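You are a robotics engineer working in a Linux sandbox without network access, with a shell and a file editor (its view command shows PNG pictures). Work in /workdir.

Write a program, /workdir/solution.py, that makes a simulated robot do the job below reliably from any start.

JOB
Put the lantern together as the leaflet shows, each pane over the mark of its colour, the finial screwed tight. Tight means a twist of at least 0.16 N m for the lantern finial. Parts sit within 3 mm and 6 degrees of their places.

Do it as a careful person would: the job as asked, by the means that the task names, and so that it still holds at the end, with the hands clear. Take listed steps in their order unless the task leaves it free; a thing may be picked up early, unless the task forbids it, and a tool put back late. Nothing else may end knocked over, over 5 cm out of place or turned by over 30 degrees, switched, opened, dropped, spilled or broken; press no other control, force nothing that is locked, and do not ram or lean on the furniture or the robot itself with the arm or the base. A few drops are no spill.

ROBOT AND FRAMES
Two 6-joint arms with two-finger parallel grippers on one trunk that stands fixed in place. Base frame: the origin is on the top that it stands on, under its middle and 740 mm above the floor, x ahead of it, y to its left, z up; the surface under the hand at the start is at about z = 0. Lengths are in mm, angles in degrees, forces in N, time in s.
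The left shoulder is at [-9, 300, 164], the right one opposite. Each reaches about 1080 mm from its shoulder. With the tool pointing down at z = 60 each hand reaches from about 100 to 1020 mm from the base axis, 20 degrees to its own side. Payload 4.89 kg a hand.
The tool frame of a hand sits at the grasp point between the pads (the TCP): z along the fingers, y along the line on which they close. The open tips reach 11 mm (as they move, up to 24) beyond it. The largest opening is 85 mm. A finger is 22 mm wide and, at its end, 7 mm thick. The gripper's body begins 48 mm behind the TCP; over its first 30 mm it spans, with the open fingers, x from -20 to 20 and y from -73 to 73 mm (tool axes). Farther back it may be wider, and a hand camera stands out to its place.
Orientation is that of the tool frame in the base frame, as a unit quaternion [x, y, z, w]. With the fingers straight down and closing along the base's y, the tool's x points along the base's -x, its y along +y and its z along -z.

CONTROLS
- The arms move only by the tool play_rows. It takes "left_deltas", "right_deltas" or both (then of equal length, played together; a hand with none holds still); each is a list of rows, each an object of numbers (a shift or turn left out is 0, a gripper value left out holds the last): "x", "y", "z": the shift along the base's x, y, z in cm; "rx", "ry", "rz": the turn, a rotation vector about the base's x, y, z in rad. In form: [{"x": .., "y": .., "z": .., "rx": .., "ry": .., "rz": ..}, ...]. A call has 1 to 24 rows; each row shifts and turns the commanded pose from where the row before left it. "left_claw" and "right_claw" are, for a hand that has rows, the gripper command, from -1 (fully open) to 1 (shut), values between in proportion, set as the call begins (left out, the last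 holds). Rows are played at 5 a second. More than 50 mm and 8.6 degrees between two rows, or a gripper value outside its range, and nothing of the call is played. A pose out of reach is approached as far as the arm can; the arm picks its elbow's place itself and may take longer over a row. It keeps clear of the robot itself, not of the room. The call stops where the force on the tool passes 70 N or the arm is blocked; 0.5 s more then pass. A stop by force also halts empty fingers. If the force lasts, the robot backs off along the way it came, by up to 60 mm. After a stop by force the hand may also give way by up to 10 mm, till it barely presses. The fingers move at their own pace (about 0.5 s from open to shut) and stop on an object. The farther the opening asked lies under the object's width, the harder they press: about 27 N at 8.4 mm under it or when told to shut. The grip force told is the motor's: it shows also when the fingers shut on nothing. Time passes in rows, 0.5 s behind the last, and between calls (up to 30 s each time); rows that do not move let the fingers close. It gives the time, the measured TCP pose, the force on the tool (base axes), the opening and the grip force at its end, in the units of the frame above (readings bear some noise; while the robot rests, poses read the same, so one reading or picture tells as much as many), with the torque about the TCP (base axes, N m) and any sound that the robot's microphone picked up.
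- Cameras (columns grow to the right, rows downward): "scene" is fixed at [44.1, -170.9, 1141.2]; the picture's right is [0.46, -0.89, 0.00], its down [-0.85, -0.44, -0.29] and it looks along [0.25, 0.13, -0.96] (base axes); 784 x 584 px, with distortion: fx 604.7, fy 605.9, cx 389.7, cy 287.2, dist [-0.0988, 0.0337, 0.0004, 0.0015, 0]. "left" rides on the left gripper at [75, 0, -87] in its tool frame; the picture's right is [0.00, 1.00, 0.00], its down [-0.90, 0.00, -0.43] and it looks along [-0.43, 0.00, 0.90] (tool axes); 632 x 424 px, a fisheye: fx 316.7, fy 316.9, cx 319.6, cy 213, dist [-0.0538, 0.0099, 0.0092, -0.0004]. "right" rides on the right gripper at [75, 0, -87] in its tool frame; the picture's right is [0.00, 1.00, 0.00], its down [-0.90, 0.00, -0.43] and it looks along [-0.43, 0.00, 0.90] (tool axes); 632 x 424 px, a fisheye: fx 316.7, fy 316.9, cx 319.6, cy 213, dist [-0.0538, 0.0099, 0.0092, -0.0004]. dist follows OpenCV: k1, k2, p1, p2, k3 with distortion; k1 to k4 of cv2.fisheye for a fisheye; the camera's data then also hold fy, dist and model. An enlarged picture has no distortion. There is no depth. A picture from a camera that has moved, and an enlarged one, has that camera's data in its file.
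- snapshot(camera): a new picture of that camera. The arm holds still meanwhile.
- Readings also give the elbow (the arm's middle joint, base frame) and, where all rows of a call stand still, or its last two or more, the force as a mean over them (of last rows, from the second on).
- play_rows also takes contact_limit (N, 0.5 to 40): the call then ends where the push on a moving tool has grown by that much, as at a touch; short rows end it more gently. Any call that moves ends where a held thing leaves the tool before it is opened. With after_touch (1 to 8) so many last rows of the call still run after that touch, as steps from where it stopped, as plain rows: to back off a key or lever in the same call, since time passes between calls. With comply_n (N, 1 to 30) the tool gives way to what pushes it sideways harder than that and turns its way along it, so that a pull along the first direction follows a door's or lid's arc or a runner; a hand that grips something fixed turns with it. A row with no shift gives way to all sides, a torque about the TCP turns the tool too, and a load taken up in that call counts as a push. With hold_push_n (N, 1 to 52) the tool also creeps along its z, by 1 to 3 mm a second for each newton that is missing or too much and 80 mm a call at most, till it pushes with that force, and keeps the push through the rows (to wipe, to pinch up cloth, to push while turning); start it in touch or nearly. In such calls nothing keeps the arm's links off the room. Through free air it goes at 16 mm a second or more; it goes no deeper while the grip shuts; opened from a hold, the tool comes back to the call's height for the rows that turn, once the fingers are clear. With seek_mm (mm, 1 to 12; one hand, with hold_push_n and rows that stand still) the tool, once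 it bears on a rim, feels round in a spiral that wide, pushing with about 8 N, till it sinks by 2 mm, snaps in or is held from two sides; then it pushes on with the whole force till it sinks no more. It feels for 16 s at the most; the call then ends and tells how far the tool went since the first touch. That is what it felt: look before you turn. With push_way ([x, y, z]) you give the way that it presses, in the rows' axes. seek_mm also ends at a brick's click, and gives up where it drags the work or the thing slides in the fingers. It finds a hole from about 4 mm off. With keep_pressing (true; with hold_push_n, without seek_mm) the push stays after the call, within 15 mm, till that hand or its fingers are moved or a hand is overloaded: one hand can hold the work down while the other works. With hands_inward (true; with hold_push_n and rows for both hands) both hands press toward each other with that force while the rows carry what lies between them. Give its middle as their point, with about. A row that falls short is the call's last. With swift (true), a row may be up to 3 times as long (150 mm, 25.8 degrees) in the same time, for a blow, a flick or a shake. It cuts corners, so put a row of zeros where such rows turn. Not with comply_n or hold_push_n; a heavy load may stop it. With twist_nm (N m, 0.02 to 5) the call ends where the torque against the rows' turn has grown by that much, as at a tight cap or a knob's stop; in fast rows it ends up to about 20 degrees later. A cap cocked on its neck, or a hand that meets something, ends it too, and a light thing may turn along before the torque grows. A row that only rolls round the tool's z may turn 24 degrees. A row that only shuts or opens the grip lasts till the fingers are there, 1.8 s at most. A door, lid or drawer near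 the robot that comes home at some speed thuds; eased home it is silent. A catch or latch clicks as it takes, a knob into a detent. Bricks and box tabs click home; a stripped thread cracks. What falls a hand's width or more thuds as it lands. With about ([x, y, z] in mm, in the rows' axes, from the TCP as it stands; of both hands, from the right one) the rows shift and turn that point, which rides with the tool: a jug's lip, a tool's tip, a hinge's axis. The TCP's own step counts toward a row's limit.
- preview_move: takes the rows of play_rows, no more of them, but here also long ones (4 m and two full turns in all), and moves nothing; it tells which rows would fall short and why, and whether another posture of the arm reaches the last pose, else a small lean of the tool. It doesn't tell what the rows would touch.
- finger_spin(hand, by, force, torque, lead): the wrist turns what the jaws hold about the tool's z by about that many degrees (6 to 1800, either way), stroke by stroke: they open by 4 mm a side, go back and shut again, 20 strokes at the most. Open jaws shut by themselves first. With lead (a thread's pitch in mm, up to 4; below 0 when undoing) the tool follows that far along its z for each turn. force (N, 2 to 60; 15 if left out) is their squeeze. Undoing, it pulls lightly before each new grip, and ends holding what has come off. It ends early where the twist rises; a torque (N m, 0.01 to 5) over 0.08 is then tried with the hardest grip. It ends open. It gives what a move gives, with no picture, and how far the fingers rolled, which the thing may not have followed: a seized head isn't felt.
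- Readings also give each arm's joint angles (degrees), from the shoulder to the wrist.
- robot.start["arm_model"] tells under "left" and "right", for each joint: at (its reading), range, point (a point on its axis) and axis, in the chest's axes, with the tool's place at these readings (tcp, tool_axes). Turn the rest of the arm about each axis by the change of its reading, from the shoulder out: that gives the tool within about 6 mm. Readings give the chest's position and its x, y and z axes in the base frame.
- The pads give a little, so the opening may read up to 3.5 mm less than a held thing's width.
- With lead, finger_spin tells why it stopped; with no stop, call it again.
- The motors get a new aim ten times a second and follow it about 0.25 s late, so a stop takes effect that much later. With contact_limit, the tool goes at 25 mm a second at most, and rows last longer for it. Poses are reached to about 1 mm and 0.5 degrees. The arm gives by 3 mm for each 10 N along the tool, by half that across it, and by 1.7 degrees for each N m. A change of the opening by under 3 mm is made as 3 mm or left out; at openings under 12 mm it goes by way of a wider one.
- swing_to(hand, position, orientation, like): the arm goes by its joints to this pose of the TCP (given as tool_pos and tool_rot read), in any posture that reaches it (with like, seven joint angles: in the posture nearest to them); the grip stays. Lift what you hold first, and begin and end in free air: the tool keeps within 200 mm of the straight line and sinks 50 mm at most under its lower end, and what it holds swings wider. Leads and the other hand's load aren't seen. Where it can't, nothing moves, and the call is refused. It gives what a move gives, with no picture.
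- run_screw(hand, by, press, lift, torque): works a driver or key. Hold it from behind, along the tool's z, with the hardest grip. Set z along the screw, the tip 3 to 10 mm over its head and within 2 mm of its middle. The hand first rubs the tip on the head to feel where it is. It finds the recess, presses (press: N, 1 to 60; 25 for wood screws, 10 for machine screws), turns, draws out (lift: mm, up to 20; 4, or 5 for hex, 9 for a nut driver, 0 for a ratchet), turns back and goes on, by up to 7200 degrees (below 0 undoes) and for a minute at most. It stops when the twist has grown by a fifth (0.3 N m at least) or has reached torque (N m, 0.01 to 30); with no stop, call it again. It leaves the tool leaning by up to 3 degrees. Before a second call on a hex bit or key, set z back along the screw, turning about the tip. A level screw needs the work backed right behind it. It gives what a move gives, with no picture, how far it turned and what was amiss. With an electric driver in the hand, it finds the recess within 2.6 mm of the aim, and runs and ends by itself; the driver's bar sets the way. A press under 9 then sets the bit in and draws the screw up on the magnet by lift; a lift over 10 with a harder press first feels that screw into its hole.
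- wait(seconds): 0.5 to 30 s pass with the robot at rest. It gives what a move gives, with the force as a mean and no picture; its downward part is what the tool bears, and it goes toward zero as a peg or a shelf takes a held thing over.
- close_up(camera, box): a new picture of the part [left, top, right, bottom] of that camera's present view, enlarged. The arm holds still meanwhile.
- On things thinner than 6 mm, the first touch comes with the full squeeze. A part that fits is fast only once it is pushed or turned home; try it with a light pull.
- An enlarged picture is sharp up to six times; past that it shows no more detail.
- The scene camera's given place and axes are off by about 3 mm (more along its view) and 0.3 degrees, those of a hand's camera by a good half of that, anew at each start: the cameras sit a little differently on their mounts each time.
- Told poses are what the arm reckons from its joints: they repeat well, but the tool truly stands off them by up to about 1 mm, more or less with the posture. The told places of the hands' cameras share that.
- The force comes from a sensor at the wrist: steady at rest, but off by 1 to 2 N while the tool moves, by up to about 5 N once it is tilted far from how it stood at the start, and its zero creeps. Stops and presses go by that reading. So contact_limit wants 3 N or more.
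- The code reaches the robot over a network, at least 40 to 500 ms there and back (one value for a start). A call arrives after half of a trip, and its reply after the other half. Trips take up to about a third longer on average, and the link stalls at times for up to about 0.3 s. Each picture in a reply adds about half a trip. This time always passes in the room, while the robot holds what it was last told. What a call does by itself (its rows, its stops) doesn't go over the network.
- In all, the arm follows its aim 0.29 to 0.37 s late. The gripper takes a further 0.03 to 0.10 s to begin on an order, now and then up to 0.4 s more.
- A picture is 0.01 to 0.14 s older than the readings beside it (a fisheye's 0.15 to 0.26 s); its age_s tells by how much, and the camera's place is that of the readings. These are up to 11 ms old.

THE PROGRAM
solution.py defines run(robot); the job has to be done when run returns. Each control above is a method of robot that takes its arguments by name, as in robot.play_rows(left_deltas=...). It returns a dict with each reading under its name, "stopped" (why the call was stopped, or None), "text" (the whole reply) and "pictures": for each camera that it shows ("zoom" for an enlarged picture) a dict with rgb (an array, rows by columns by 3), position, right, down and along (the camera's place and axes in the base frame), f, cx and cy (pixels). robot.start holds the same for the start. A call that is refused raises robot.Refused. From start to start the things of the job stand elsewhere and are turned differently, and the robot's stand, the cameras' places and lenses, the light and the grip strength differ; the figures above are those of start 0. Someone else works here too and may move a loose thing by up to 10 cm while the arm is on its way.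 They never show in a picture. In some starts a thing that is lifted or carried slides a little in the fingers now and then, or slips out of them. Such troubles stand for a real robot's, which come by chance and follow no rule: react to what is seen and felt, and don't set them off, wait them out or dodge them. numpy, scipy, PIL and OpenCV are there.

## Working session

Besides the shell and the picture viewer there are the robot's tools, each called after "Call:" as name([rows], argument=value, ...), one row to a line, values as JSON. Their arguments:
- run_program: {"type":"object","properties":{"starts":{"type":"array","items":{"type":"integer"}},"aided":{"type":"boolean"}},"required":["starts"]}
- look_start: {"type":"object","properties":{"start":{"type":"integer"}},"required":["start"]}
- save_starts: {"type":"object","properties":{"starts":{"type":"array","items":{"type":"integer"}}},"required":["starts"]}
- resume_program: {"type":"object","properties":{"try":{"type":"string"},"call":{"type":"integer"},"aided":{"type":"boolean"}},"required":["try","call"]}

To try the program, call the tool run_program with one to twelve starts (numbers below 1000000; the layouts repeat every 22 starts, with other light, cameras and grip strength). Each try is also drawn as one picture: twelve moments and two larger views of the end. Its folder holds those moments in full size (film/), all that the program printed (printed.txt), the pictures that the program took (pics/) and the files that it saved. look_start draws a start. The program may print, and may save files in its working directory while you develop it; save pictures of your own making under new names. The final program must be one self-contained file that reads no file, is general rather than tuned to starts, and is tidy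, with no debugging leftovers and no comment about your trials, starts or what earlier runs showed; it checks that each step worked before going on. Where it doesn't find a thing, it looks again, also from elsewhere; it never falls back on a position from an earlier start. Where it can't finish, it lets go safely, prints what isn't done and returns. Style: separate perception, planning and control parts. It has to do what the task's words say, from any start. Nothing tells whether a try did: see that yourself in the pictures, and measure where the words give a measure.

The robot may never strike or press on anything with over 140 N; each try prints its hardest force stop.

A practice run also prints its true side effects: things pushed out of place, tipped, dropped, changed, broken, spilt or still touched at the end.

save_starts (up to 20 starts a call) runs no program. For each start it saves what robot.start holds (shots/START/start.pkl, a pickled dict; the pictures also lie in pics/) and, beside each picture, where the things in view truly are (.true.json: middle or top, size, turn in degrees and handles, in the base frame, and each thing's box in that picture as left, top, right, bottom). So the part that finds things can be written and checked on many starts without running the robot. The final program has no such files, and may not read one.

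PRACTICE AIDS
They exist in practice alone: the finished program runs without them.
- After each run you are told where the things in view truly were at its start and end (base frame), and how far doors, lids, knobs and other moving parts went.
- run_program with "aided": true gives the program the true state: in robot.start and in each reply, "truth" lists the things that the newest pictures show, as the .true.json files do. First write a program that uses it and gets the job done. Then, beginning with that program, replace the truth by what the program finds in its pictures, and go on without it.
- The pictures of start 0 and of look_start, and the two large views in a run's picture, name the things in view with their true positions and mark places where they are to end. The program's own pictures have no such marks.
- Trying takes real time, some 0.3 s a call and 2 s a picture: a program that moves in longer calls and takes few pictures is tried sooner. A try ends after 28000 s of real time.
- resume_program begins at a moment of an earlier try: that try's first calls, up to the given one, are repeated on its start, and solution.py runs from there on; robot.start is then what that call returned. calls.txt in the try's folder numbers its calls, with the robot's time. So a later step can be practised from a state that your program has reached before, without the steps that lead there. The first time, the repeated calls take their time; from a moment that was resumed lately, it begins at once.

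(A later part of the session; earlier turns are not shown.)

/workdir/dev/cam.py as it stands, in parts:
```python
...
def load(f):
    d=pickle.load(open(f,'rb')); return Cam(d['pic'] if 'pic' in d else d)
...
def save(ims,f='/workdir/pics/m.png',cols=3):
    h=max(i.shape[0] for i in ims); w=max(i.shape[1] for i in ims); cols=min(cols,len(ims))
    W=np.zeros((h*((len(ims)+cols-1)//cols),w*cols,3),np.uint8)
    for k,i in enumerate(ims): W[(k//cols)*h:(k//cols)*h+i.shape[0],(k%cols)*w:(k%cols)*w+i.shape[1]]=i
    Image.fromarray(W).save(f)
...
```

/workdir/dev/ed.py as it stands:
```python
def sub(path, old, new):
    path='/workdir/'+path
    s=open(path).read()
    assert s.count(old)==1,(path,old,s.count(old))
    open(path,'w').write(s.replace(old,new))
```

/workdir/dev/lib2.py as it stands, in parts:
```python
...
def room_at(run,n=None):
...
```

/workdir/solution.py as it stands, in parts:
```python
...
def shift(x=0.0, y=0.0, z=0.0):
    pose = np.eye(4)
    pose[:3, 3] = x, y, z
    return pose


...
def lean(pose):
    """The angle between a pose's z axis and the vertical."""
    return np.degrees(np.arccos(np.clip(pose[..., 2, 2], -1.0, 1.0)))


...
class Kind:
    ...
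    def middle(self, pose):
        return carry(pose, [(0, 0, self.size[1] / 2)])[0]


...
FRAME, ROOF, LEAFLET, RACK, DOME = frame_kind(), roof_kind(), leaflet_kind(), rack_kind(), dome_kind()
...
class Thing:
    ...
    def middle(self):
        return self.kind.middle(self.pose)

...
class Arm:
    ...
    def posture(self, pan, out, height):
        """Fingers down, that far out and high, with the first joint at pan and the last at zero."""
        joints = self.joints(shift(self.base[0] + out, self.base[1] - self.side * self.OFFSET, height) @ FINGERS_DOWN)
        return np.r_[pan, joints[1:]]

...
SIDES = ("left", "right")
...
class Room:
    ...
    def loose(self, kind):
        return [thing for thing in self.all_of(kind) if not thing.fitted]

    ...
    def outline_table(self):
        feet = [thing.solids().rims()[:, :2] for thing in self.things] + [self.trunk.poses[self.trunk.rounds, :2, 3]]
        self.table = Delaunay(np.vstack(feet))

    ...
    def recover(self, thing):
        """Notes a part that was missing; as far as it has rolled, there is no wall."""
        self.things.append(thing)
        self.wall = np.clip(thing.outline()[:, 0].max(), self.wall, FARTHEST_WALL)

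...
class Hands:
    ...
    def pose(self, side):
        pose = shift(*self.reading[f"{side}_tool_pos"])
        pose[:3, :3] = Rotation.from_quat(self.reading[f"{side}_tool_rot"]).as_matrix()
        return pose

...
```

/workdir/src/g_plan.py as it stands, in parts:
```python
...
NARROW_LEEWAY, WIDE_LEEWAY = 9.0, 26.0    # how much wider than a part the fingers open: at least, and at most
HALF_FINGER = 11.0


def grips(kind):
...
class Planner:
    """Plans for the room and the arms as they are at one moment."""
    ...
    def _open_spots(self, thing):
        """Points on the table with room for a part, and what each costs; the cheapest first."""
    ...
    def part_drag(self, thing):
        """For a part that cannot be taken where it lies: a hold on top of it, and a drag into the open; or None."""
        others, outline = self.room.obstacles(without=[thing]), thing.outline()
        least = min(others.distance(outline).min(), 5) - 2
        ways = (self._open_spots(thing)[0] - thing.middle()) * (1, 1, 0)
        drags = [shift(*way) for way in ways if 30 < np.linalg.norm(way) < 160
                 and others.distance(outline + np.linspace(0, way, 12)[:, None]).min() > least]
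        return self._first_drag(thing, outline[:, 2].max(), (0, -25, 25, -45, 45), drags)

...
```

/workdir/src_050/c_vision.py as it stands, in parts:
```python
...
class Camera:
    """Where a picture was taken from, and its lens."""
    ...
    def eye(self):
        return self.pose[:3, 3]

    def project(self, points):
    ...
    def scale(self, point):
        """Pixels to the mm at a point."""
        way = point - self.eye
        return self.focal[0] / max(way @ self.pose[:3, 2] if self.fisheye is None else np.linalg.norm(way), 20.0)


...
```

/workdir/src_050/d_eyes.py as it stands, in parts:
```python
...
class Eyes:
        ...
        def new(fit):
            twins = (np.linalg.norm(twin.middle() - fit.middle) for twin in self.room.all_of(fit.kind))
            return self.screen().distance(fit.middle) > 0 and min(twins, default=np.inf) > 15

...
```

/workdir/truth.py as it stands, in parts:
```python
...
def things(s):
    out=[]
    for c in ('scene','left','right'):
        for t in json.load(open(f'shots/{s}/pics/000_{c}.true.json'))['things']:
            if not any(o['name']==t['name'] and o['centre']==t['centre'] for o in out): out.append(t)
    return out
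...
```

```bash
cd /workdir; cat > dev/t47.py <<'EOF'
exec(open('/workdir/dev/lib2.py').read())
R=room_at('runs/050_start425',858)
d=R.loose(DOME)[0]; R.things.remove(d); R.outline_table(); R.recover(d)
post={sd:R.arms[sd].posture(-20,380,380) for sd in SIDES}
P=Planner(R,post)
print('wall',round(float(R.wall),1),'nearest open spot',np.linalg.norm((P._open_spots(d)[0]-d.middle())[:,:2],axis=1).min().round())
t0=time.time(); dr=P.part_drag(d)
print(dr and (dr[0].side,round(float(180-lean(dr[0].pose@dr[0].grip))),dr[1][:2,3].round()),round(time.time()-t0))
EOF
echo before; timeout 100 python3 dev/t47.py
cat > /tmp/e.py <<'EOF'
exec(open('/workdir/dev/ed.py').read())
sub('src/g_plan.py','''        drags = [shift(*way) for way in ways if 30 < np.linalg.norm(way) < 160
''','''        excess = np.maximum(np.linalg.norm(ways, axis=1) / LONGEST_DRAG, 1)
        ways = (ways / excess[:, None])[excess.argsort(kind="stable")]
        drags = [shift(*way) for way in ways if np.linalg.norm(way) > 30
''')
sub('src/g_plan.py','HALF_FINGER = 11.0\n','HALF_FINGER = 11.0\nLONGEST_DRAG = 160.0\n')
EOF
python3 /tmp/e.py; echo after; timeout 100 python3 dev/t47.py
./build.sh; awk 'length>120' solution.py; grep -n "_log\|open(\|truth\|pickle" solution.py; wc -l solution.py; python3 -c "import solution; print('imports')"; diff <(cat src_050/[a-z]_*.py) solution.py; md5sum solution.py
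rm -rf src_052; cp -r src src_052
```

```text
before
wall 770.3 nearest open spot 259.0
None 0
after
wall 770.3 nearest open spot 259.0
('right', 25, array([-122.,  104.])) 4
2087 solution.py
imports
429a430,432
>     def outline(self):
>         return carry(self.pose, self.kind.edges.points[::9])
> 
1039c1042
< WALL_X = 740.0
---
> NEAREST_WALL, FARTHEST_WALL = 740.0, 790.0
1084a1088
>         self.wall = NEAREST_WALL    # how far ahead the room is known to be free
1149a1154,1158
>     def recover(self, thing):
>         """Notes a part that was missing; as far as it has rolled, there is no wall."""
>         self.things.append(thing)
>         self.wall = np.clip(thing.outline()[:, 0].max(), self.wall, FARTHEST_WALL)
> 
1165c1174
<         from_room = np.minimum(WALL_X - centres[..., 0], over_table)
---
>         from_room = np.minimum(self.wall - centres[..., 0], over_table)
1255a1265
> LONGEST_DRAG = 160.0
1435c1445
<         others, outline = self.room.obstacles(without=[thing]), carry(thing.pose, thing.kind.edges.points[::9])
---
>         others, outline = self.room.obstacles(without=[thing]), thing.outline()
1438c1448,1450
<         drags = [shift(*way) for way in ways if 30 < np.linalg.norm(way) < 160
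---
>         excess = np.maximum(np.linalg.norm(ways, axis=1) / LONGEST_DRAG, 1)
>         ways = (ways / excess[:, None])[excess.argsort(kind="stable")]
>         drags = [shift(*way) for way in ways if np.linalg.norm(way) > 30
1836c1848
<                     self.room.things.append(Thing(kind, fit.pose))
---
>                     self.room.recover(Thing(kind, fit.pose))
03e6d23efbb9ec6dfe2316f06c4076d9  solution.py
```

Call:
run_program(starts=[1045,1046,1047,1048,1049,1050,1051,1052,1053,1054], aided=false)

```text
start 1045: the program ran to its end; ended at 1393 s after 409 calls; force stops 0; side effects: none; picture: runs/052_start1045/film.png
truly, at the start (base frame, mm): lantern frame middle [344.0, 3.0, 58.0], turned 99.0 degrees; lantern pane middle [249.0, -203.0, 58.0], turned -2.0 degrees; lantern pane middle [166.0, 169.0, 58.0], turned 12.0 degrees; lantern roof middle [301.0, 410.0, 61.0], turned -62.0 degrees; lantern pane middle [175.0, 122.0, 58.0], turned 12.0 degrees; lantern pane middle [251.0, -155.0, 58.0], turned -2.0 degrees; lantern candle middle [415.0, -198.0, 36.0], turned -141.0 degrees; lantern pane middle [156.0, 216.0, 58.0], turned 12.0 degrees; lantern pane middle [247.0, -251.0, 58.0], turned -2.0 degrees; lantern pane middle [146.0, 263.0, 58.0], turned 12.0 degrees; candle cup middle [66.0, -254.0, 15.0], turned -52.0 degrees; lantern dome middle [450.0, -387.0, 17.0], turned 103.0 degrees; lantern pane middle [245.0, -299.0, 58.0], turned -2.0 degrees; lantern finial middle [343.0, -281.0, 13.0], turned 17.0 degrees; leaflet middle [579.0, 17.0, 133.0], turned -89.0 degrees; pane holder middle [161.0, 192.0, 14.0], turned -78.0 degrees
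truly, at the end (base frame, mm): lantern frame middle [344.0, 3.0, 58.0], turned 99.0 degrees; lantern pane middle [284.0, -7.0, 70.0], turned 99.0 degrees; lantern pane middle [293.0, 40.0, 70.0], turned 54.0 degrees; lantern roof middle [344.0, 3.0, 168.0], turned -79.0 degrees; lantern pane middle [406.0, 13.0, 70.0], turned -81.0 degrees; lantern pane middle [308.0, -47.0, 70.0], turned -36.0 degrees; lantern candle middle [344.0, 3.0, 65.0], turned -116.0 degrees; lantern pane middle [355.0, -58.0, 70.0], turned 10.0 degrees; lantern pane middle [395.0, -32.0, 70.0], turned 54.0 degrees; lantern pane middle [380.0, 54.0, 70.0], turned -36.0 degrees; candle cup middle [344.0, 3.0, 39.0], turned 0.0 degrees; lantern dome middle [344.0, 3.0, 199.0], turned -169.0 degrees; lantern pane middle [334.0, 65.0, 70.0], turned 9.0 degrees; lantern finial middle [344.0, 3.0, 235.0], turned 105.0 degrees

start 1046: the program ran to its end; ended at 1255 s after 373 calls; force stops 0; side effects: none; picture: runs/052_start1046/film.png
truly, at the start (base frame, mm): lantern frame middle [235.0, -156.0, 58.0], turned 13.0 degrees; lantern pane middle [279.0, -352.0, 58.0], turned 37.0 degrees; lantern pane middle [136.0, 53.0, 58.0], turned 20.0 degrees; lantern roof middle [270.0, 374.0, 61.0], turned -117.0 degrees; lantern pane middle [152.0, 8.0, 58.0], turned 20.0 degrees; lantern pane middle [250.0, -314.0, 58.0], turned 37.0 degrees; lantern candle middle [75.0, -671.0, 36.0], turned 6.0 degrees; lantern pane middle [119.0, 98.0, 58.0], turned 20.0 degrees; lantern pane middle [308.0, -391.0, 58.0], turned 37.0 degrees; lantern pane middle [103.0, 143.0, 58.0], turned 20.0 degrees; candle cup middle [496.0, -605.0, 15.0], turned -154.0 degrees; lantern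 dome middle [412.0, -527.0, 17.0], turned -66.0 degrees; lantern pane middle [337.0, -429.0, 58.0], turned 37.0 degrees; lantern finial middle [144.0, -582.0, 13.0], turned -28.0 degrees; leaflet middle [509.0, -173.0, 133.0], turned -84.0 degrees; pane holder middle [293.0, -371.0, 14.0], turned -53.0 degrees
truly, at the end (base frame, mm): lantern frame middle [235.0, -156.0, 58.0], turned 13.0 degrees; lantern pane middle [250.0, -217.0, 70.0], turned 13.0 degrees; lantern pane middle [268.0, -104.0, 70.0], turned -32.0 degrees; lantern roof middle [235.0, -156.0, 168.0], turned -123.0 degrees; lantern pane middle [222.0, -96.0, 70.0], turned 13.0 degrees; lantern pane middle [287.0, -189.0, 70.0], turned 58.0 degrees; lantern pane middle [296.0, -142.0, 70.0], turned -77.0 degrees; lantern pane middle [202.0, -210.0, 70.0], turned -32.0 degrees; lantern pane middle [183.0, -124.0, 70.0], turned 58.0 degrees; candle cup middle [235.0, -156.0, 39.0], turned -139.0 degrees; lantern dome middle [235.0, -156.0, 199.0], turned 16.0 degrees; lantern pane middle [175.0, -170.0, 70.0], turned 103.0 degrees; lantern finial middle [235.0, -156.0, 235.0], turned 71.0 degrees; leaflet middle [509.0, -173.0, 133.0], turned -84.0 degrees; pane holder middle [294.0, -371.0, 14.0], turned -53.0 degrees

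start 1047: the program ran to its end; ended at 1277 s after 372 calls; force stops 0; side effects: none; picture: runs/052_start1047/film.png
truly, at the start (base frame, mm): lantern frame middle [257.0, 118.0, 58.0], turned 95.0 degrees; lantern pane middle [230.0, -68.0, 58.0], turned 0.0 degrees; lantern pane middle [302.0, 337.0, 58.0], turned -17.0 degrees; lantern roof middle [300.0, 623.0, 61.0], turned -24.0 degrees; lantern pane middle [288.0, 291.0, 58.0], turned -17.0 degrees; lantern pane middle [231.0, -20.0, 58.0], turned 0.0 degrees; lantern candle middle [373.0, -248.0, 36.0], turned 125.0 degrees; lantern pane middle [316.0, 383.0, 58.0], turned -17.0 degrees; lantern pane middle [230.0, -116.0, 58.0], turned 0.0 degrees; lantern pane middle [331.0, 428.0, 58.0], turned -17.0 degrees; candle cup middle [175.0, -337.0, 15.0], turned 118.0 degrees; lantern dome middle [256.0, -236.0, 17.0], turned 96.0 degrees; lantern pane middle [230.0, -164.0, 58.0], turned 0.0 degrees; lantern finial middle [75.0, -161.0, 13.0], turned 122.0 degrees; leaflet middle [518.0, 67.0, 133.0], turned -85.0 degrees; pane holder middle [230.0, -92.0, 14.0], turned -90.0 degrees
truly, at the end (base frame, mm): lantern frame middle [257.0, 118.0, 58.0], turned 95.0 degrees; lantern pane middle [210.0, 157.0, 70.0], turned -130.0 degrees; lantern roof middle [257.0, 118.0, 168.0], turned -131.0 degrees; lantern pane middle [195.0, 112.0, 70.0], turned -85.0 degrees; lantern pane middle [217.0, 70.0, 70.0], turned -40.0 degrees; lantern pane middle [262.0, 56.0, 70.0], turned 5.0 degrees; lantern pane middle [304.0, 78.0, 70.0], turned 50.0 degrees; lantern pane middle [297.0, 165.0, 70.0], turned -40.0 degrees; lantern dome middle [256.0, 118.0, 199.0], turned 147.0 degrees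; lantern finial middle [257.0, 118.0, 235.0], turned 12.0 degrees; pane holder middle [309.0, 360.0, 14.0], turned -107.0 degrees

start 1048: the program ran to its end; ended at 1328 s after 357 calls; force stops 0; side effects: none; picture: runs/052_start1048/film.png
truly, at the start (base frame, mm): lantern frame middle [203.0, -9.0, 58.0], turned 1.0 degrees; lantern pane middle [222.0, -212.0, 58.0], turned -19.0 degrees; lantern pane middle [188.0, 168.0, 58.0], turned -22.0 degrees; lantern roof middle [328.0, 397.0, 61.0], turned -94.0 degrees; lantern pane middle [170.0, 124.0, 58.0], turned -22.0 degrees; lantern pane middle [238.0, -167.0, 58.0], turned -19.0 degrees; lantern candle middle [204.0, -411.0, 36.0], turned -81.0 degrees; lantern pane middle [206.0, 213.0, 58.0], turned -22.0 degrees; lantern pane middle [206.0, -257.0, 58.0], turned -19.0 degrees; lantern pane middle [224.0, 257.0, 58.0], turned -22.0 degrees; candle cup middle [337.0, -337.0, 15.0], turned 133.0 degrees; lantern dome middle [527.0, -378.0, 17.0], turned 96.0 degrees; lantern pane middle [190.0, -303.0, 58.0], turned -19.0 degrees; lantern finial middle [422.0, -150.0, 13.0], turned 55.0 degrees; leaflet middle [578.0, -85.0, 133.0], turned -86.0 degrees; pane holder middle [214.0, -235.0, 14.0], turned -109.0 degrees
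truly, at the end (base frame, mm): lantern frame middle [203.0, -9.0, 58.0], turned 2.0 degrees; lantern pane middle [204.0, -72.0, 70.0], turned 2.0 degrees; lantern pane middle [246.0, 36.0, 70.0], turned -43.0 degrees; lantern roof middle [203.0, -9.0, 168.0], turned -177.0 degrees; lantern pane middle [202.0, 52.0, 70.0], turned 2.0 degrees; lantern pane middle [248.0, -53.0, 70.0], turned 47.0 degrees; lantern candle middle [203.0, -9.0, 65.0], turned -80.0 degrees; lantern pane middle [265.0, -8.0, 70.0], turned 92.0 degrees; lantern pane middle [160.0, -54.0, 70.0], turned -43.0 degrees; lantern pane middle [158.0, 32.0, 70.0], turned 47.0 degrees; candle cup middle [203.0, -9.0, 39.0], turned 106.0 degrees; lantern dome middle [203.0, -9.0, 199.0], turned -169.0 degrees; lantern pane middle [141.0, -11.0, 70.0], turned -88.0 degrees; lantern finial middle [203.0, -9.0, 235.0], turned -81.0 degrees

start 1049: the program ran to its end; ended at 1439 s after 406 calls; force stops 0; side effects: none; picture: runs/052_start1049/film.png
truly, at the start (base frame, mm): lantern frame middle [350.0, -89.0, 58.0], turned -61.0 degrees; lantern pane middle [221.0, -293.0, 58.0], turned 3.0 degrees; lantern pane middle [149.0, -14.0, 58.0], turned 3.0 degrees; lantern roof middle [252.0, 408.0, 61.0], turned -31.0 degrees; lantern pane middle [152.0, -62.0, 58.0], turned 3.0 degrees; lantern pane middle [218.0, -245.0, 58.0], turned 3.0 degrees; lantern candle middle [380.0, -342.0, 36.0], turned 100.0 degrees; lantern pane middle [147.0, 34.0, 58.0], turned 3.0 degrees; lantern pane middle [224.0, -341.0, 58.0], turned 3.0 degrees; lantern pane middle [144.0, 82.0, 58.0], turned 3.0 degrees; candle cup middle [301.0, -551.0, 15.0], turned 111.0 degrees; lantern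 dome middle [380.0, -254.0, 17.0], turned 11.0 degrees; lantern pane middle [226.0, -389.0, 58.0], turned 3.0 degrees; lantern finial middle [350.0, -487.0, 13.0], turned 172.0 degrees; leaflet middle [583.0, -186.0, 133.0], turned -86.0 degrees
truly, at the end (base frame, mm): lantern frame middle [351.0, -89.0, 58.0], turned -61.0 degrees; lantern pane middle [296.0, -120.0, 70.0], turned -61.0 degrees; lantern pane middle [411.0, -107.0, 70.0], turned 74.0 degrees; lantern roof middle [351.0, -89.0, 168.0], turned -62.0 degrees; lantern pane middle [405.0, -60.0, 70.0], turned -61.0 degrees; lantern pane middle [333.0, -148.0, 70.0], turned -16.0 degrees; lantern candle middle [350.0, -90.0, 65.0], turned 143.0 degrees; lantern pane middle [321.0, -34.0, 70.0], turned 29.0 degrees; lantern pane middle [291.0, -71.0, 70.0], turned 74.0 degrees; lantern pane middle [368.0, -31.0, 70.0], turned -16.0 degrees; candle cup middle [350.0, -89.0, 39.0], turned 130.0 degrees; lantern dome middle [351.0, -89.0, 199.0], turned 50.0 degrees; lantern pane middle [381.0, -143.0, 70.0], turned 29.0 degrees; lantern finial middle [351.0, -89.0, 235.0], turned -17.0 degrees; leaflet middle [583.0, -186.0, 133.0], turned -86.0 degrees

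start 1050: the program ran to its end; ended at 1477 s after 434 calls; force stops 0; side effects: none; picture: runs/052_start1050/film.png
truly, at the start (base frame, mm): lantern frame middle [223.0, 18.0, 58.0], turned -88.0 degrees; lantern pane middle [334.0, -149.0, 58.0], turned -1.0 degrees; lantern pane middle [384.0, 178.0, 58.0], turned -7.0 degrees; lantern roof middle [213.0, 363.0, 61.0], turned 73.0 degrees; lantern pane middle [378.0, 131.0, 58.0], turned -7.0 degrees; lantern pane middle [335.0, -101.0, 58.0], turned -1.0 degrees; lantern candle middle [150.0, -108.0, 36.0], turned 52.0 degrees; lantern pane middle [390.0, 226.0, 58.0], turned -7.0 degrees; lantern pane middle [333.0, -197.0, 58.0], turned -1.0 degrees; lantern pane middle [396.0, 273.0, 58.0], turned -7.0 degrees; candle cup middle [117.0, -257.0, 15.0], turned 72.0 degrees; lantern dome middle [323.0, -572.0, 17.0], turned -174.0 degrees; lantern pane middle [332.0, -245.0, 58.0], turned -1.0 degrees; lantern finial middle [306.0, -428.0, 13.0], turned -59.0 degrees; leaflet middle [641.0, 27.0, 133.0], turned -86.0 degrees; pane holder middle [334.0, -173.0, 14.0], turned -91.0 degrees
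truly, at the end (base frame, mm): lantern frame middle [223.0, 18.0, 58.0], turned -88.0 degrees; lantern pane middle [162.0, 17.0, 70.0], turned 92.0 degrees; lantern pane middle [177.0, 59.0, 70.0], turned -133.0 degrees; lantern roof middle [223.0, 18.0, 168.0], turned 2.0 degrees; lantern pane middle [285.0, 21.0, 70.0], turned -88.0 degrees; lantern pane middle [181.0, -27.0, 70.0], turned -43.0 degrees; lantern candle middle [223.0, 19.0, 65.0], turned 84.0 degrees; lantern pane middle [221.0, 80.0, 70.0], turned 2.0 degrees; lantern pane middle [269.0, -23.0, 70.0], turned 47.0 degrees; lantern pane middle [265.0, 64.0, 70.0], turned -43.0 degrees; candle cup middle [223.0, 19.0, 39.0], turned 92.0 degrees; lantern dome middle [223.0, 18.0, 199.0], turned -34.0 degrees; lantern pane middle [226.0, -43.0, 70.0], turned 2.0 degrees; lantern finial middle [223.0, 18.0, 235.0], turned 27.0 degrees; pane holder middle [387.0, 202.0, 14.0], turned -97.0 degrees
yellow pane: it slipped out of the fingers
dome: it slipped out of the fingers
finial: it slipped out of the fingers

start 1051: the program ran to its end; ended at 1363 s after 414 calls; force stops 0; side effects: none; picture: runs/052_start1051/film.png
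truly, at the start (base frame, mm): lantern frame middle [356.0, 42.0, 58.0], turned -104.0 degrees; lantern pane middle [169.0, -168.0, 58.0], turned 33.0 degrees; lantern pane middle [267.0, 260.0, 58.0], turned -20.0 degrees; lantern roof middle [360.0, 551.0, 61.0], turned -178.0 degrees; lantern pane middle [251.0, 215.0, 58.0], turned -20.0 degrees; lantern pane middle [143.0, -128.0, 58.0], turned 33.0 degrees; lantern candle middle [327.0, -257.0, 36.0], turned -23.0 degrees; lantern pane middle [283.0, 305.0, 58.0], turned -20.0 degrees; lantern pane middle [195.0, -209.0, 58.0], turned 33.0 degrees; lantern pane middle [299.0, 350.0, 58.0], turned -20.0 degrees; candle cup middle [196.0, -355.0, 15.0], turned 158.0 degrees; lantern dome middle [355.0, -461.0, 17.0], turned 172.0 degrees; lantern pane middle [221.0, -249.0, 58.0], turned 33.0 degrees; lantern finial middle [334.0, -345.0, 13.0], turned -37.0 degrees; leaflet middle [574.0, -59.0, 133.0], turned -92.0 degrees; pane holder middle [275.0, 283.0, 14.0], turned -110.0 degrees
truly, at the end (base frame, mm): lantern frame middle [356.0, 42.0, 58.0], turned -104.0 degrees; lantern pane middle [296.0, 57.0, 70.0], turned 76.0 degrees; lantern pane middle [388.0, -11.0, 70.0], turned 31.0 degrees; lantern roof middle [356.0, 42.0, 168.0], turned 120.0 degrees; lantern pane middle [415.0, 26.0, 70.0], turned -104.0 degrees; lantern pane middle [410.0, 74.0, 70.0], turned 121.0 degrees; lantern candle middle [355.0, 43.0, 65.0], turned 9.0 degrees; lantern pane middle [341.0, -19.0, 70.0], turned -14.0 degrees; lantern pane middle [324.0, 95.0, 70.0], turned 31.0 degrees; lantern pane middle [303.0, 11.0, 70.0], turned -59.0 degrees; candle cup middle [355.0, 42.0, 39.0], turned 177.0 degrees; lantern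 dome middle [355.0, 42.0, 199.0], turned -141.0 degrees; lantern pane middle [371.0, 102.0, 70.0], turned 166.0 degrees; lantern finial middle [356.0, 42.0, 235.0], turned -179.0 degrees; pane holder middle [275.0, 283.0, 14.0], turned -110.0 degrees
cup: it slipped out of the fingers

start 1052: the program ran to its end; ended at 1200 s after 370 calls; force stops 0; side effects: none; picture: runs/052_start1052/film.png
truly, at the start (base frame, mm): lantern frame middle [324.0, -61.0, 58.0], turned 23.0 degrees; lantern pane middle [264.0, -255.0, 58.0], turned 8.0 degrees; lantern pane middle [369.0, 146.0, 58.0], turned -29.0 degrees; lantern roof middle [319.0, 423.0, 61.0], turned 76.0 degrees; lantern pane middle [346.0, 104.0, 58.0], turned -29.0 degrees; lantern pane middle [257.0, -208.0, 58.0], turned 8.0 degrees; lantern candle middle [279.0, -425.0, 36.0], turned -174.0 degrees; lantern pane middle [392.0, 188.0, 58.0], turned -29.0 degrees; lantern pane middle [270.0, -303.0, 58.0], turned 8.0 degrees; lantern pane middle [416.0, 230.0, 58.0], turned -29.0 degrees; candle cup middle [416.0, -220.0, 15.0], turned -97.0 degrees; lantern dome middle [232.0, -557.0, 17.0], turned -168.0 degrees; lantern pane middle [277.0, -350.0, 58.0], turned 8.0 degrees; lantern finial middle [117.0, -210.0, 13.0], turned 141.0 degrees; pane holder middle [381.0, 167.0, 14.0], turned -119.0 degrees; leaflet middle [596.0, -156.0, 133.0], turned -86.0 degrees
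truly, at the end (base frame, mm): lantern frame middle [324.0, -61.0, 58.0], turned 24.0 degrees; lantern pane middle [348.0, -119.0, 70.0], turned 24.0 degrees; lantern pane middle [346.0, -3.0, 70.0], turned -22.0 degrees; lantern roof middle [324.0, -61.0, 168.0], turned -21.0 degrees; lantern pane middle [298.0, -5.0, 70.0], turned 24.0 degrees; lantern pane middle [266.0, -37.0, 70.0], turned 69.0 degrees; lantern candle middle [324.0, -61.0, 65.0], turned -149.0 degrees; lantern pane middle [381.0, -36.0, 70.0], turned -66.0 degrees; lantern pane middle [301.0, -119.0, 70.0], turned -21.0 degrees; lantern pane middle [382.0, -83.0, 70.0], turned 69.0 degrees; candle cup middle [324.0, -61.0, 39.0], turned -46.0 degrees; lantern dome middle [324.0, -61.0, 199.0], turned -145.0 degrees; lantern pane middle [267.0, -86.0, 70.0], turned -67.0 degrees; lantern finial middle [324.0, -61.0, 235.0], turned 43.0 degrees; leaflet middle [596.0, -156.0, 133.0], turned -86.0 degrees; pane holder middle [267.0, -279.0, 14.0], turned -82.0 degrees

start 1053: the program ran to its end; ended at 1453 s after 386 calls; force stops 0; side effects: none; picture: runs/052_start1053/film.png
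truly, at the start (base frame, mm): lantern frame middle [336.0, 207.0, 58.0], turned -109.0 degrees; lantern pane middle [173.0, -16.0, 58.0], turned -34.0 degrees; lantern pane middle [387.0, 399.0, 58.0], turned 37.0 degrees; lantern roof middle [220.0, 687.0, 61.0], turned -71.0 degrees; lantern pane middle [416.0, 360.0, 58.0], turned 37.0 degrees; lantern pane middle [200.0, 24.0, 58.0], turned -34.0 degrees; lantern candle middle [360.0, 22.0, 36.0], turned -94.0 degrees; lantern pane middle [359.0, 437.0, 58.0], turned 37.0 degrees; lantern pane middle [147.0, -56.0, 58.0], turned -34.0 degrees; lantern pane middle [330.0, 475.0, 58.0], turned 37.0 degrees; candle cup middle [375.0, -86.0, 15.0], turned 26.0 degrees; lantern dome middle [312.0, -192.0, 17.0], turned 53.0 degrees; lantern pane middle [120.0, -96.0, 58.0], turned -34.0 degrees; lantern finial middle [267.0, -297.0, 13.0], turned -33.0 degrees; pane holder middle [373.0, 418.0, 14.0], turned -53.0 degrees; leaflet middle [613.0, 167.0, 133.0], turned -84.0 degrees
truly, at the end (base frame, mm): lantern frame middle [336.0, 207.0, 58.0], turned -109.0 degrees; lantern pane middle [396.0, 187.0, 70.0], turned 71.0 degrees; lantern pane middle [310.0, 262.0, 70.0], turned 26.0 degrees; lantern roof middle [337.0, 207.0, 168.0], turned -63.0 degrees; lantern pane middle [278.0, 228.0, 70.0], turned 71.0 degrees; lantern pane middle [392.0, 233.0, 70.0], turned -64.0 degrees; lantern candle middle [336.0, 207.0, 65.0], turned -71.0 degrees; lantern pane middle [364.0, 150.0, 70.0], turned 26.0 degrees; lantern pane middle [281.0, 179.0, 70.0], turned -64.0 degrees; lantern dome middle [336.0, 207.0, 199.0], turned 135.0 degrees; lantern pane middle [357.0, 265.0, 70.0], turned -19.0 degrees; lantern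 finial middle [337.0, 207.0, 235.0], turned 2.0 degrees; pane holder middle [373.0, 418.0, 14.0], turned -53.0 degrees; leaflet middle [613.0, 167.0, 133.0], turned -84.0 degrees
roof: it slipped out of the fingers
finial: it slipped out of the fingers

start 1054: the program ran to its end; ended at 1311 s after 375 calls; force stops 0; side effects: none; picture: runs/052_start1054/film.png
truly, at the start (base frame, mm): lantern frame middle [238.0, 114.0, 58.0], turned 76.0 degrees; lantern pane middle [307.0, -137.0, 58.0], turned 18.0 degrees; lantern pane middle [256.0, 328.0, 58.0], turned 14.0 degrees; lantern roof middle [311.0, 629.0, 61.0], turned -99.0 degrees; lantern pane middle [267.0, 281.0, 58.0], turned 14.0 degrees; lantern pane middle [292.0, -91.0, 58.0], turned 18.0 degrees; lantern candle middle [185.0, -287.0, 36.0], turned -93.0 degrees; lantern pane middle [245.0, 375.0, 58.0], turned 14.0 degrees; lantern pane middle [322.0, -182.0, 58.0], turned 18.0 degrees; lantern pane middle [233.0, 421.0, 58.0], turned 14.0 degrees; candle cup middle [106.0, -255.0, 15.0], turned -161.0 degrees; lantern dome middle [274.0, -377.0, 17.0], turned 142.0 degrees; lantern pane middle [337.0, -228.0, 58.0], turned 18.0 degrees; lantern finial middle [450.0, -117.0, 13.0], turned 177.0 degrees; leaflet middle [625.0, 198.0, 133.0], turned -97.0 degrees; pane holder middle [315.0, -160.0, 14.0], turned -72.0 degrees
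truly, at the end (base frame, mm): lantern frame middle [238.0, 112.0, 58.0], turned 77.0 degrees; lantern pane middle [299.0, 98.0, 70.0], turned 78.0 degrees; lantern pane middle [205.0, 164.0, 70.0], turned 32.0 degrees; lantern roof middle [238.0, 112.0, 168.0], turned 124.0 degrees; lantern pane middle [179.0, 126.0, 70.0], turned 77.0 degrees; lantern pane middle [186.0, 79.0, 70.0], turned 122.0 degrees; lantern pane middle [253.0, 172.0, 70.0], turned -13.0 degrees; lantern pane middle [271.0, 60.0, 70.0], turned 32.0 degrees; lantern pane middle [290.0, 145.0, 70.0], turned -58.0 degrees; candle cup middle [238.0, 112.0, 39.0], turned -162.0 degrees; lantern dome middle [239.0, 112.0, 199.0], turned 160.0 degrees; lantern pane middle [224.0, 52.0, 70.0], turned -13.0 degrees; lantern finial middle [238.0, 112.0, 235.0], turned 117.0 degrees; leaflet middle [625.0, 198.0, 133.0], turned -97.0 degrees; pane holder middle [250.0, 351.0, 14.0], turned -76.0 degrees
```

```bash
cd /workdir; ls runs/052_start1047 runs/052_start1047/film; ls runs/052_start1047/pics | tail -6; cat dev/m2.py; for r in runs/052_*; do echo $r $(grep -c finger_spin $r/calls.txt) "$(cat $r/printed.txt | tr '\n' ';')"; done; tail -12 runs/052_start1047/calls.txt
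```

```text
runs/052_start1047:
calls.txt
film
film.png
pics
printed.txt
solution.py

runs/052_start1047/film:
00_0s.png
01_47s.png
02_82s.png
03_143s.png
04_211s.png
05_300s.png
06_381s.png
07_526s.png
08_732s.png
09_905s.png
10_1075s.png
11_1277s.png
411_zoom.json
411_zoom.png
412_zoom.json
412_zoom.png
424_zoom.json
424_zoom.png
import sys
from PIL import Image, ImageDraw
cols,size=int(sys.argv[1]),int(sys.argv[2]); fs=sys.argv[3:]
W=Image.new('RGB',(cols*size,-(-len(fs)//cols)*size))
for k,f in enumerate(fs):
    im=Image.open(f).convert('RGB'); im.thumbnail((size,size)); ImageDraw.Draw(im).text((4,4),f.split('/')[-1],fill=(255,255,0)); W.paste(im,(k%cols*size,k//cols*size))
W.save('/workdir/dev/o.png')
runs/052_start1045 3 
runs/052_start1046 3 
runs/052_start1047 3 
runs/052_start1048 3 
runs/052_start1049 3 
runs/052_start1050 3 yellow pane: it slipped out of the fingers;dome: it slipped out of the fingers;finial: it slipped out of the fingers;
runs/052_start1051 3 cup: it slipped out of the fingers;
runs/052_start1052 3 
runs/052_start1053 3 roof: it slipped out of the fingers;finial: it slipped out of the fingers;
runs/052_start1054 3 
361 1091.0 s play_rows
362 1095.2 s play_rows
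363 1099.0 s play_rows
364 1161.9 s finger_spin
365 1223.8 s finger_spin
366 1261.4 s finger_spin
367 1263.0 s play_rows
368 1265.2 s play_rows
369 1265.3 s close_up
370 1269.2 s play_rows
371 1272.6 s play_rows
372 1277.0 s play_rows
```

View /workdir/runs/052_start1047/film.png

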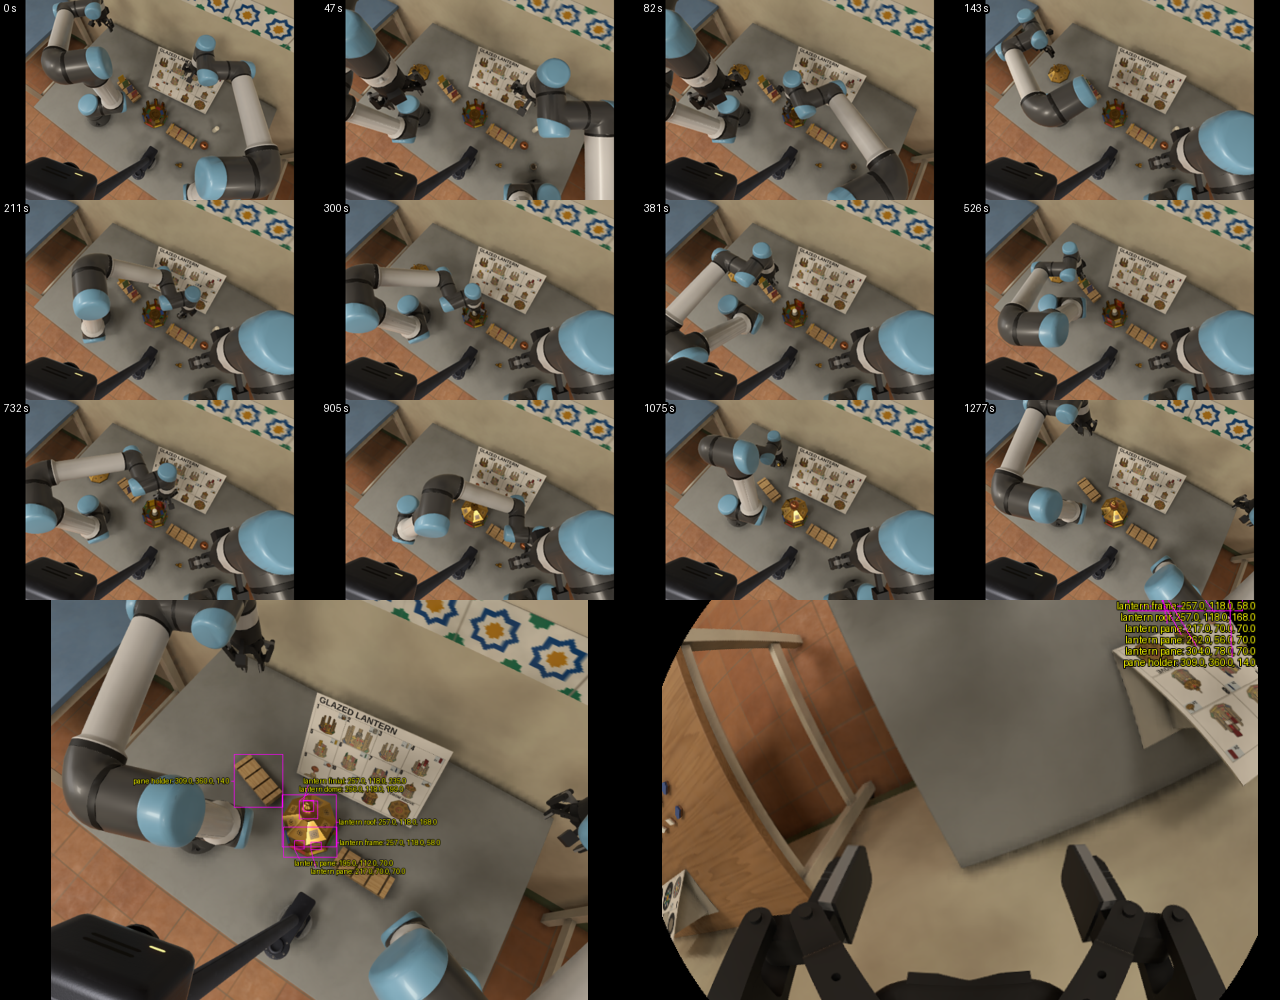

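```bash
cd /workdir; cat > dev/t48.py <<'EOF'
exec(open('/workdir/dev/lib.py').read())
F={1045:(344,3),1046:(235,-156),1047:(257,118),1048:(203,-9),1049:(351,-89),1050:(223,18),1051:(356,42),1052:(324,-61),1053:(336,207),1054:(238,112)}
out=[]
for s,(x,y) in F.items():
    hits=[]
    for f in sorted(glob.glob(f'/workdir/runs/052_start{s}/pics/*_zoom.json'),key=lambda f:int(f.split('/')[-1].split('_')[0])):
        p=json.load(open(f)); p['rgb']=np.zeros(Image.open(f[:-5]+'.png').size[::-1]+(3,)); c=Camera(p); q=np.array([x,y,58.])
        off=np.linalg.norm(c.project(q)-c.size/2)/c.scale(q); span=c.size[0]/c.scale(q)
        if off<12 and 170<span<300: hits.append(f[:-5]+'.png')
    out.append(hits[-1]); print(s,len(hits),hits[-1][-14:])
W=Image.new('RGB',(5*400,2*400))
from PIL import ImageDraw
for k,(s,f) in enumerate(zip(F,out)):
    im=Image.open(f).convert('RGB').resize((400,400)); ImageDraw.Draw(im).text((4,4),str(s),fill=(255,255,0)); W.paste(im,(k%5*400,k//5*400))
W.save('/workdir/dev/o.png')
EOF
python3 dev/t48.py
```

```text
1045 1 s/026_zoom.pngTraceback (most recent call last):
  File "/workdir/dev/t48.py", line 10, in <module>
    out.append(hits[-1]); print(s,len(hits),hits[-1][-14:])
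               ~~~~^^^^
IndexError: list index out of range
```

View /workdir/dev/o.png

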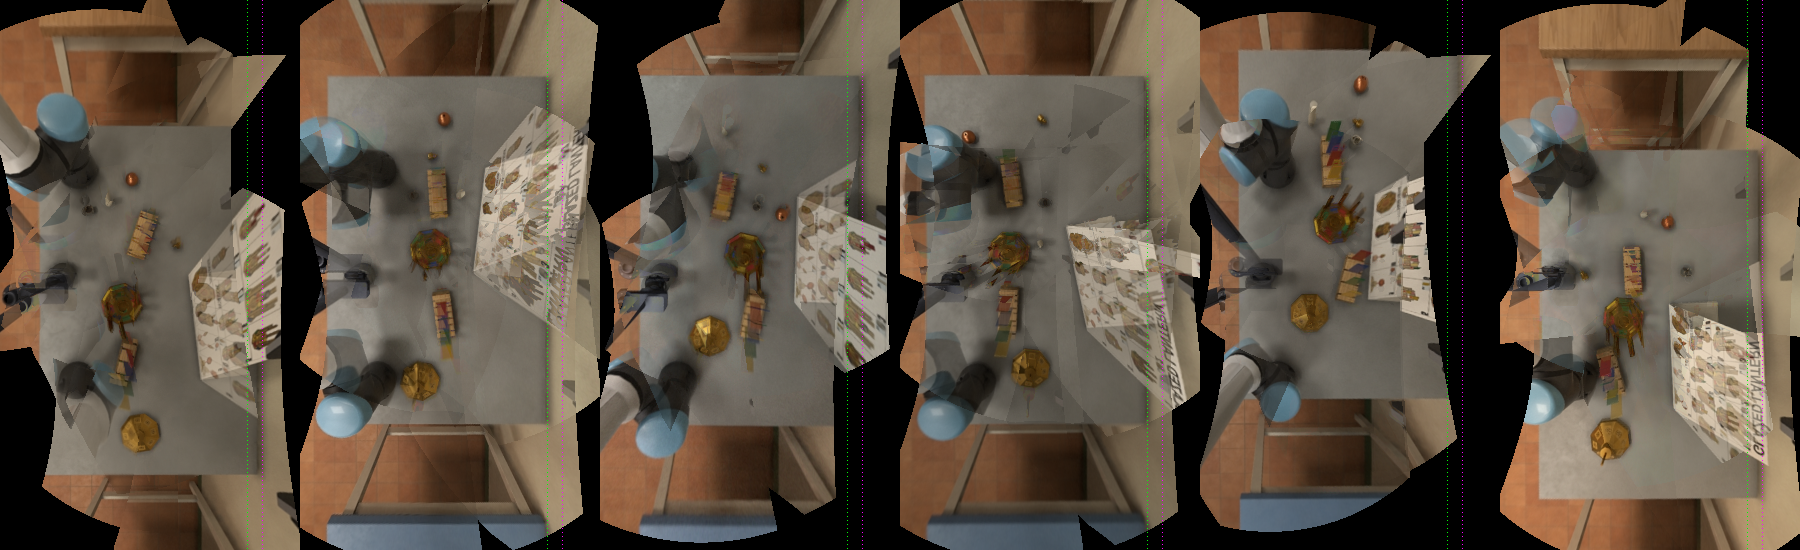

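```bash
cd /workdir; cat > dev/t49.py <<'EOF'
exec(open('/workdir/dev/lib.py').read())
s=1046;x,y=235,-156
for f in sorted(glob.glob(f'/workdir/runs/052_start{s}/pics/*_zoom.json'),key=lambda f:int(f.split('/')[-1].split('_')[0]))[-24:]:
    p=json.load(open(f)); p['rgb']=np.zeros(Image.open(f[:-5]+'.png').size[::-1]+(3,)); c=Camera(p); q=np.array([x,y,58.])
    print(f[-13:],c.eye.round(),(np.linalg.norm(c.project(q)-c.size/2)/c.scale(q)).round(),(c.size[0]/c.scale(q)).round())
EOF
python3 dev/t49.py; ls runs/052_start1046/pics | wc -l; grep -c close_up runs/052_start1046/calls.txt
```

```text
266_zoom.json [ 397. -384.  308.] 206.0 242.0
273_zoom.json [159. -97. 320.] 34.0 276.0
285_zoom.json [159. -97. 320.] 61.0 145.0
288_zoom.json [ 67.  27. 307.] 266.0 276.0
297_zoom.json [205. -65. 321.] 32.0 276.0
309_zoom.json [205. -65. 320.] 62.0 144.0
311_zoom.json [ 250. -436.  307.] 231.0 304.0
319_zoom.json [ 140. -171.  320.] 33.0 276.0
331_zoom.json [ 140. -170.  320.] 63.0 144.0
335_zoom.json [237. 308. 309.] 516.0 48.0
343_zoom.json [ 197. -220.  344.] 17.0 259.0
345_zoom.json [ 248. -136.  336.] 48.0 246.0
348_zoom.json [ 197. -220.  344.] 76.0 556.0
355_zoom.json [ 196. -220.  344.] 32.0 418.0
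358_zoom.json [ 357. -479.  182.] 7332746.0 10.0
367_zoom.json [ 182. -208.  364.] 23.0 387.0
368_zoom.json [ 182. -208.  365.] 156.0 330.0
377_zoom.json [ 182. -205.  366.] 55.0 132.0
380_zoom.json [ 170. -591.  209.] 438.0 66.0
390_zoom.json [340. 223. 115.] 383.0 86.0
402_zoom.json [378. 180. 184.] 374.0 38.0
410_zoom.json [218. -81. 398.] 18.0 354.0
411_zoom.json [218. -81. 398.] 178.0 288.0
424_zoom.json [219. -82. 401.] 71.0 119.0
172
77
```

```bash
cd /workdir; sed -i 's/off<12 and 170<span<300/off<50 and 200<span<290 and c.eye[2]<360/' dev/t48.py; sed -i 's/hits\[-1\]/hits[-K]/g; s/^out=\[\]/out=[]; K=int(sys.argv[1])/' dev/t48.py; python3 dev/t48.py 1
```

```text
1045 18 s/389_zoom.png
1046 18 s/345_zoom.png
1047 18 s/337_zoom.png
1048 18 s/338_zoom.png
1049 18 s/369_zoom.png
1050 18 s/354_zoom.png
1051 18 s/393_zoom.png
1052 18 s/349_zoom.png
1053 17 s/342_zoom.png
1054 18 s/357_zoom.png
```

View /workdir/dev/o.png

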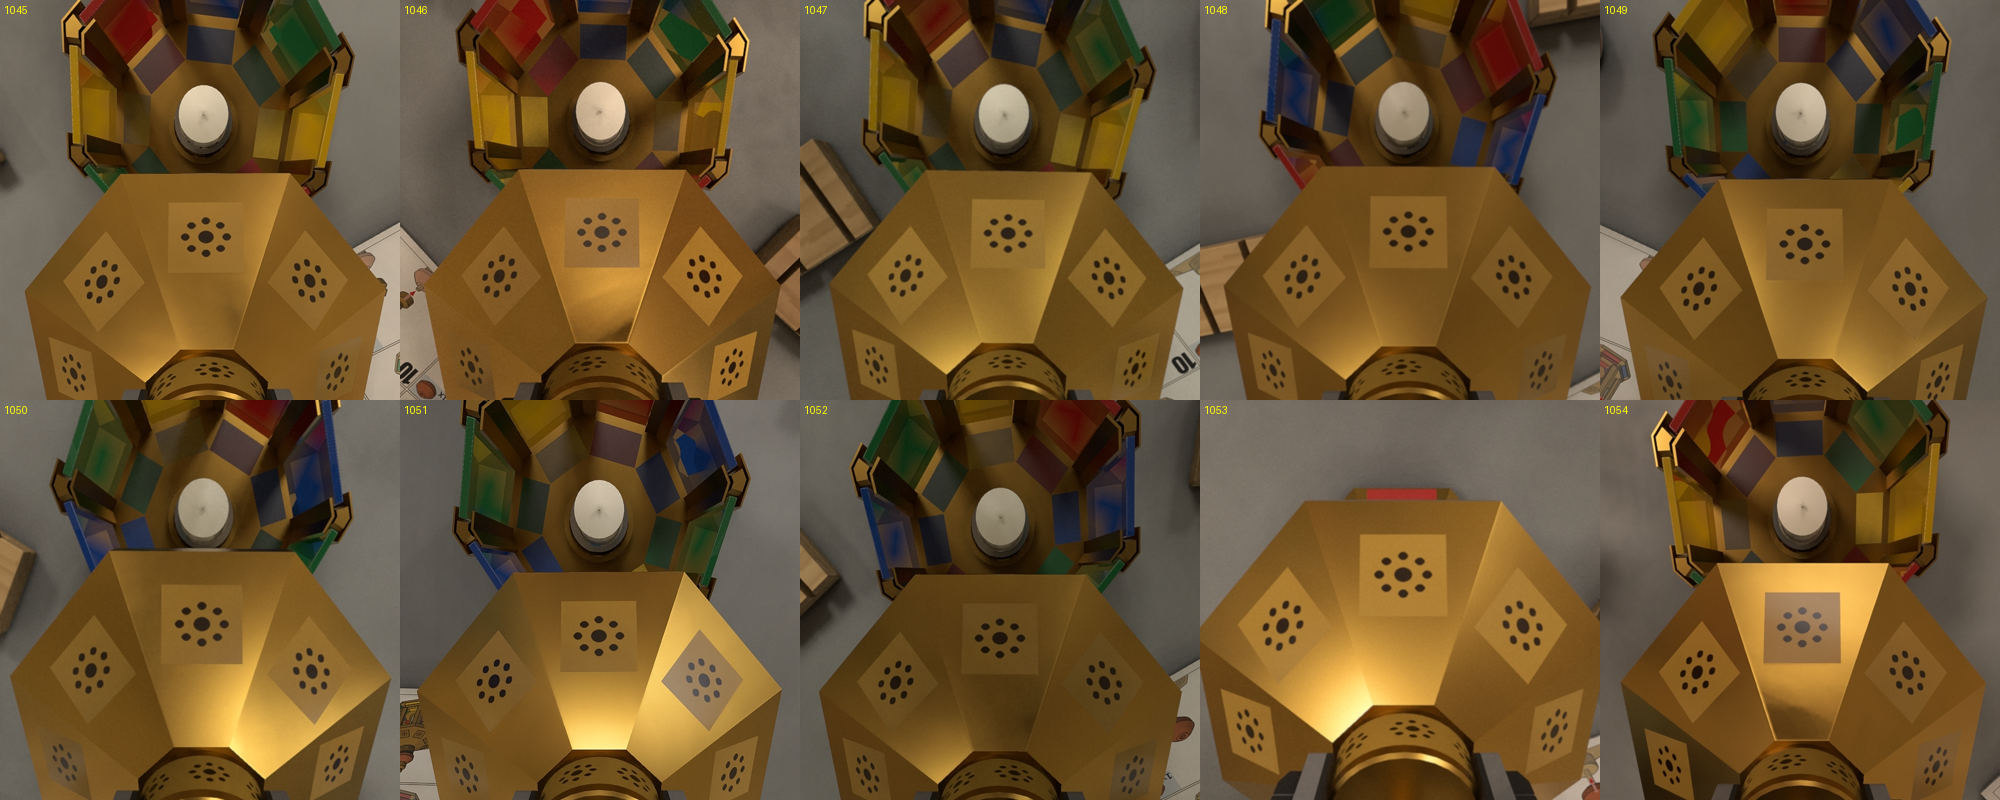

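```bash
cd /workdir; python3 dev/t48.py 3
```

```text
1045 18 s/363_zoom.png
1046 18 s/319_zoom.png
1047 18 s/311_zoom.png
1048 18 s/311_zoom.png
1049 18 s/343_zoom.png
1050 18 s/328_zoom.png
1051 18 s/367_zoom.png
1052 18 s/321_zoom.png
1053 17 s/273_zoom.png
1054 18 s/329_zoom.png
```

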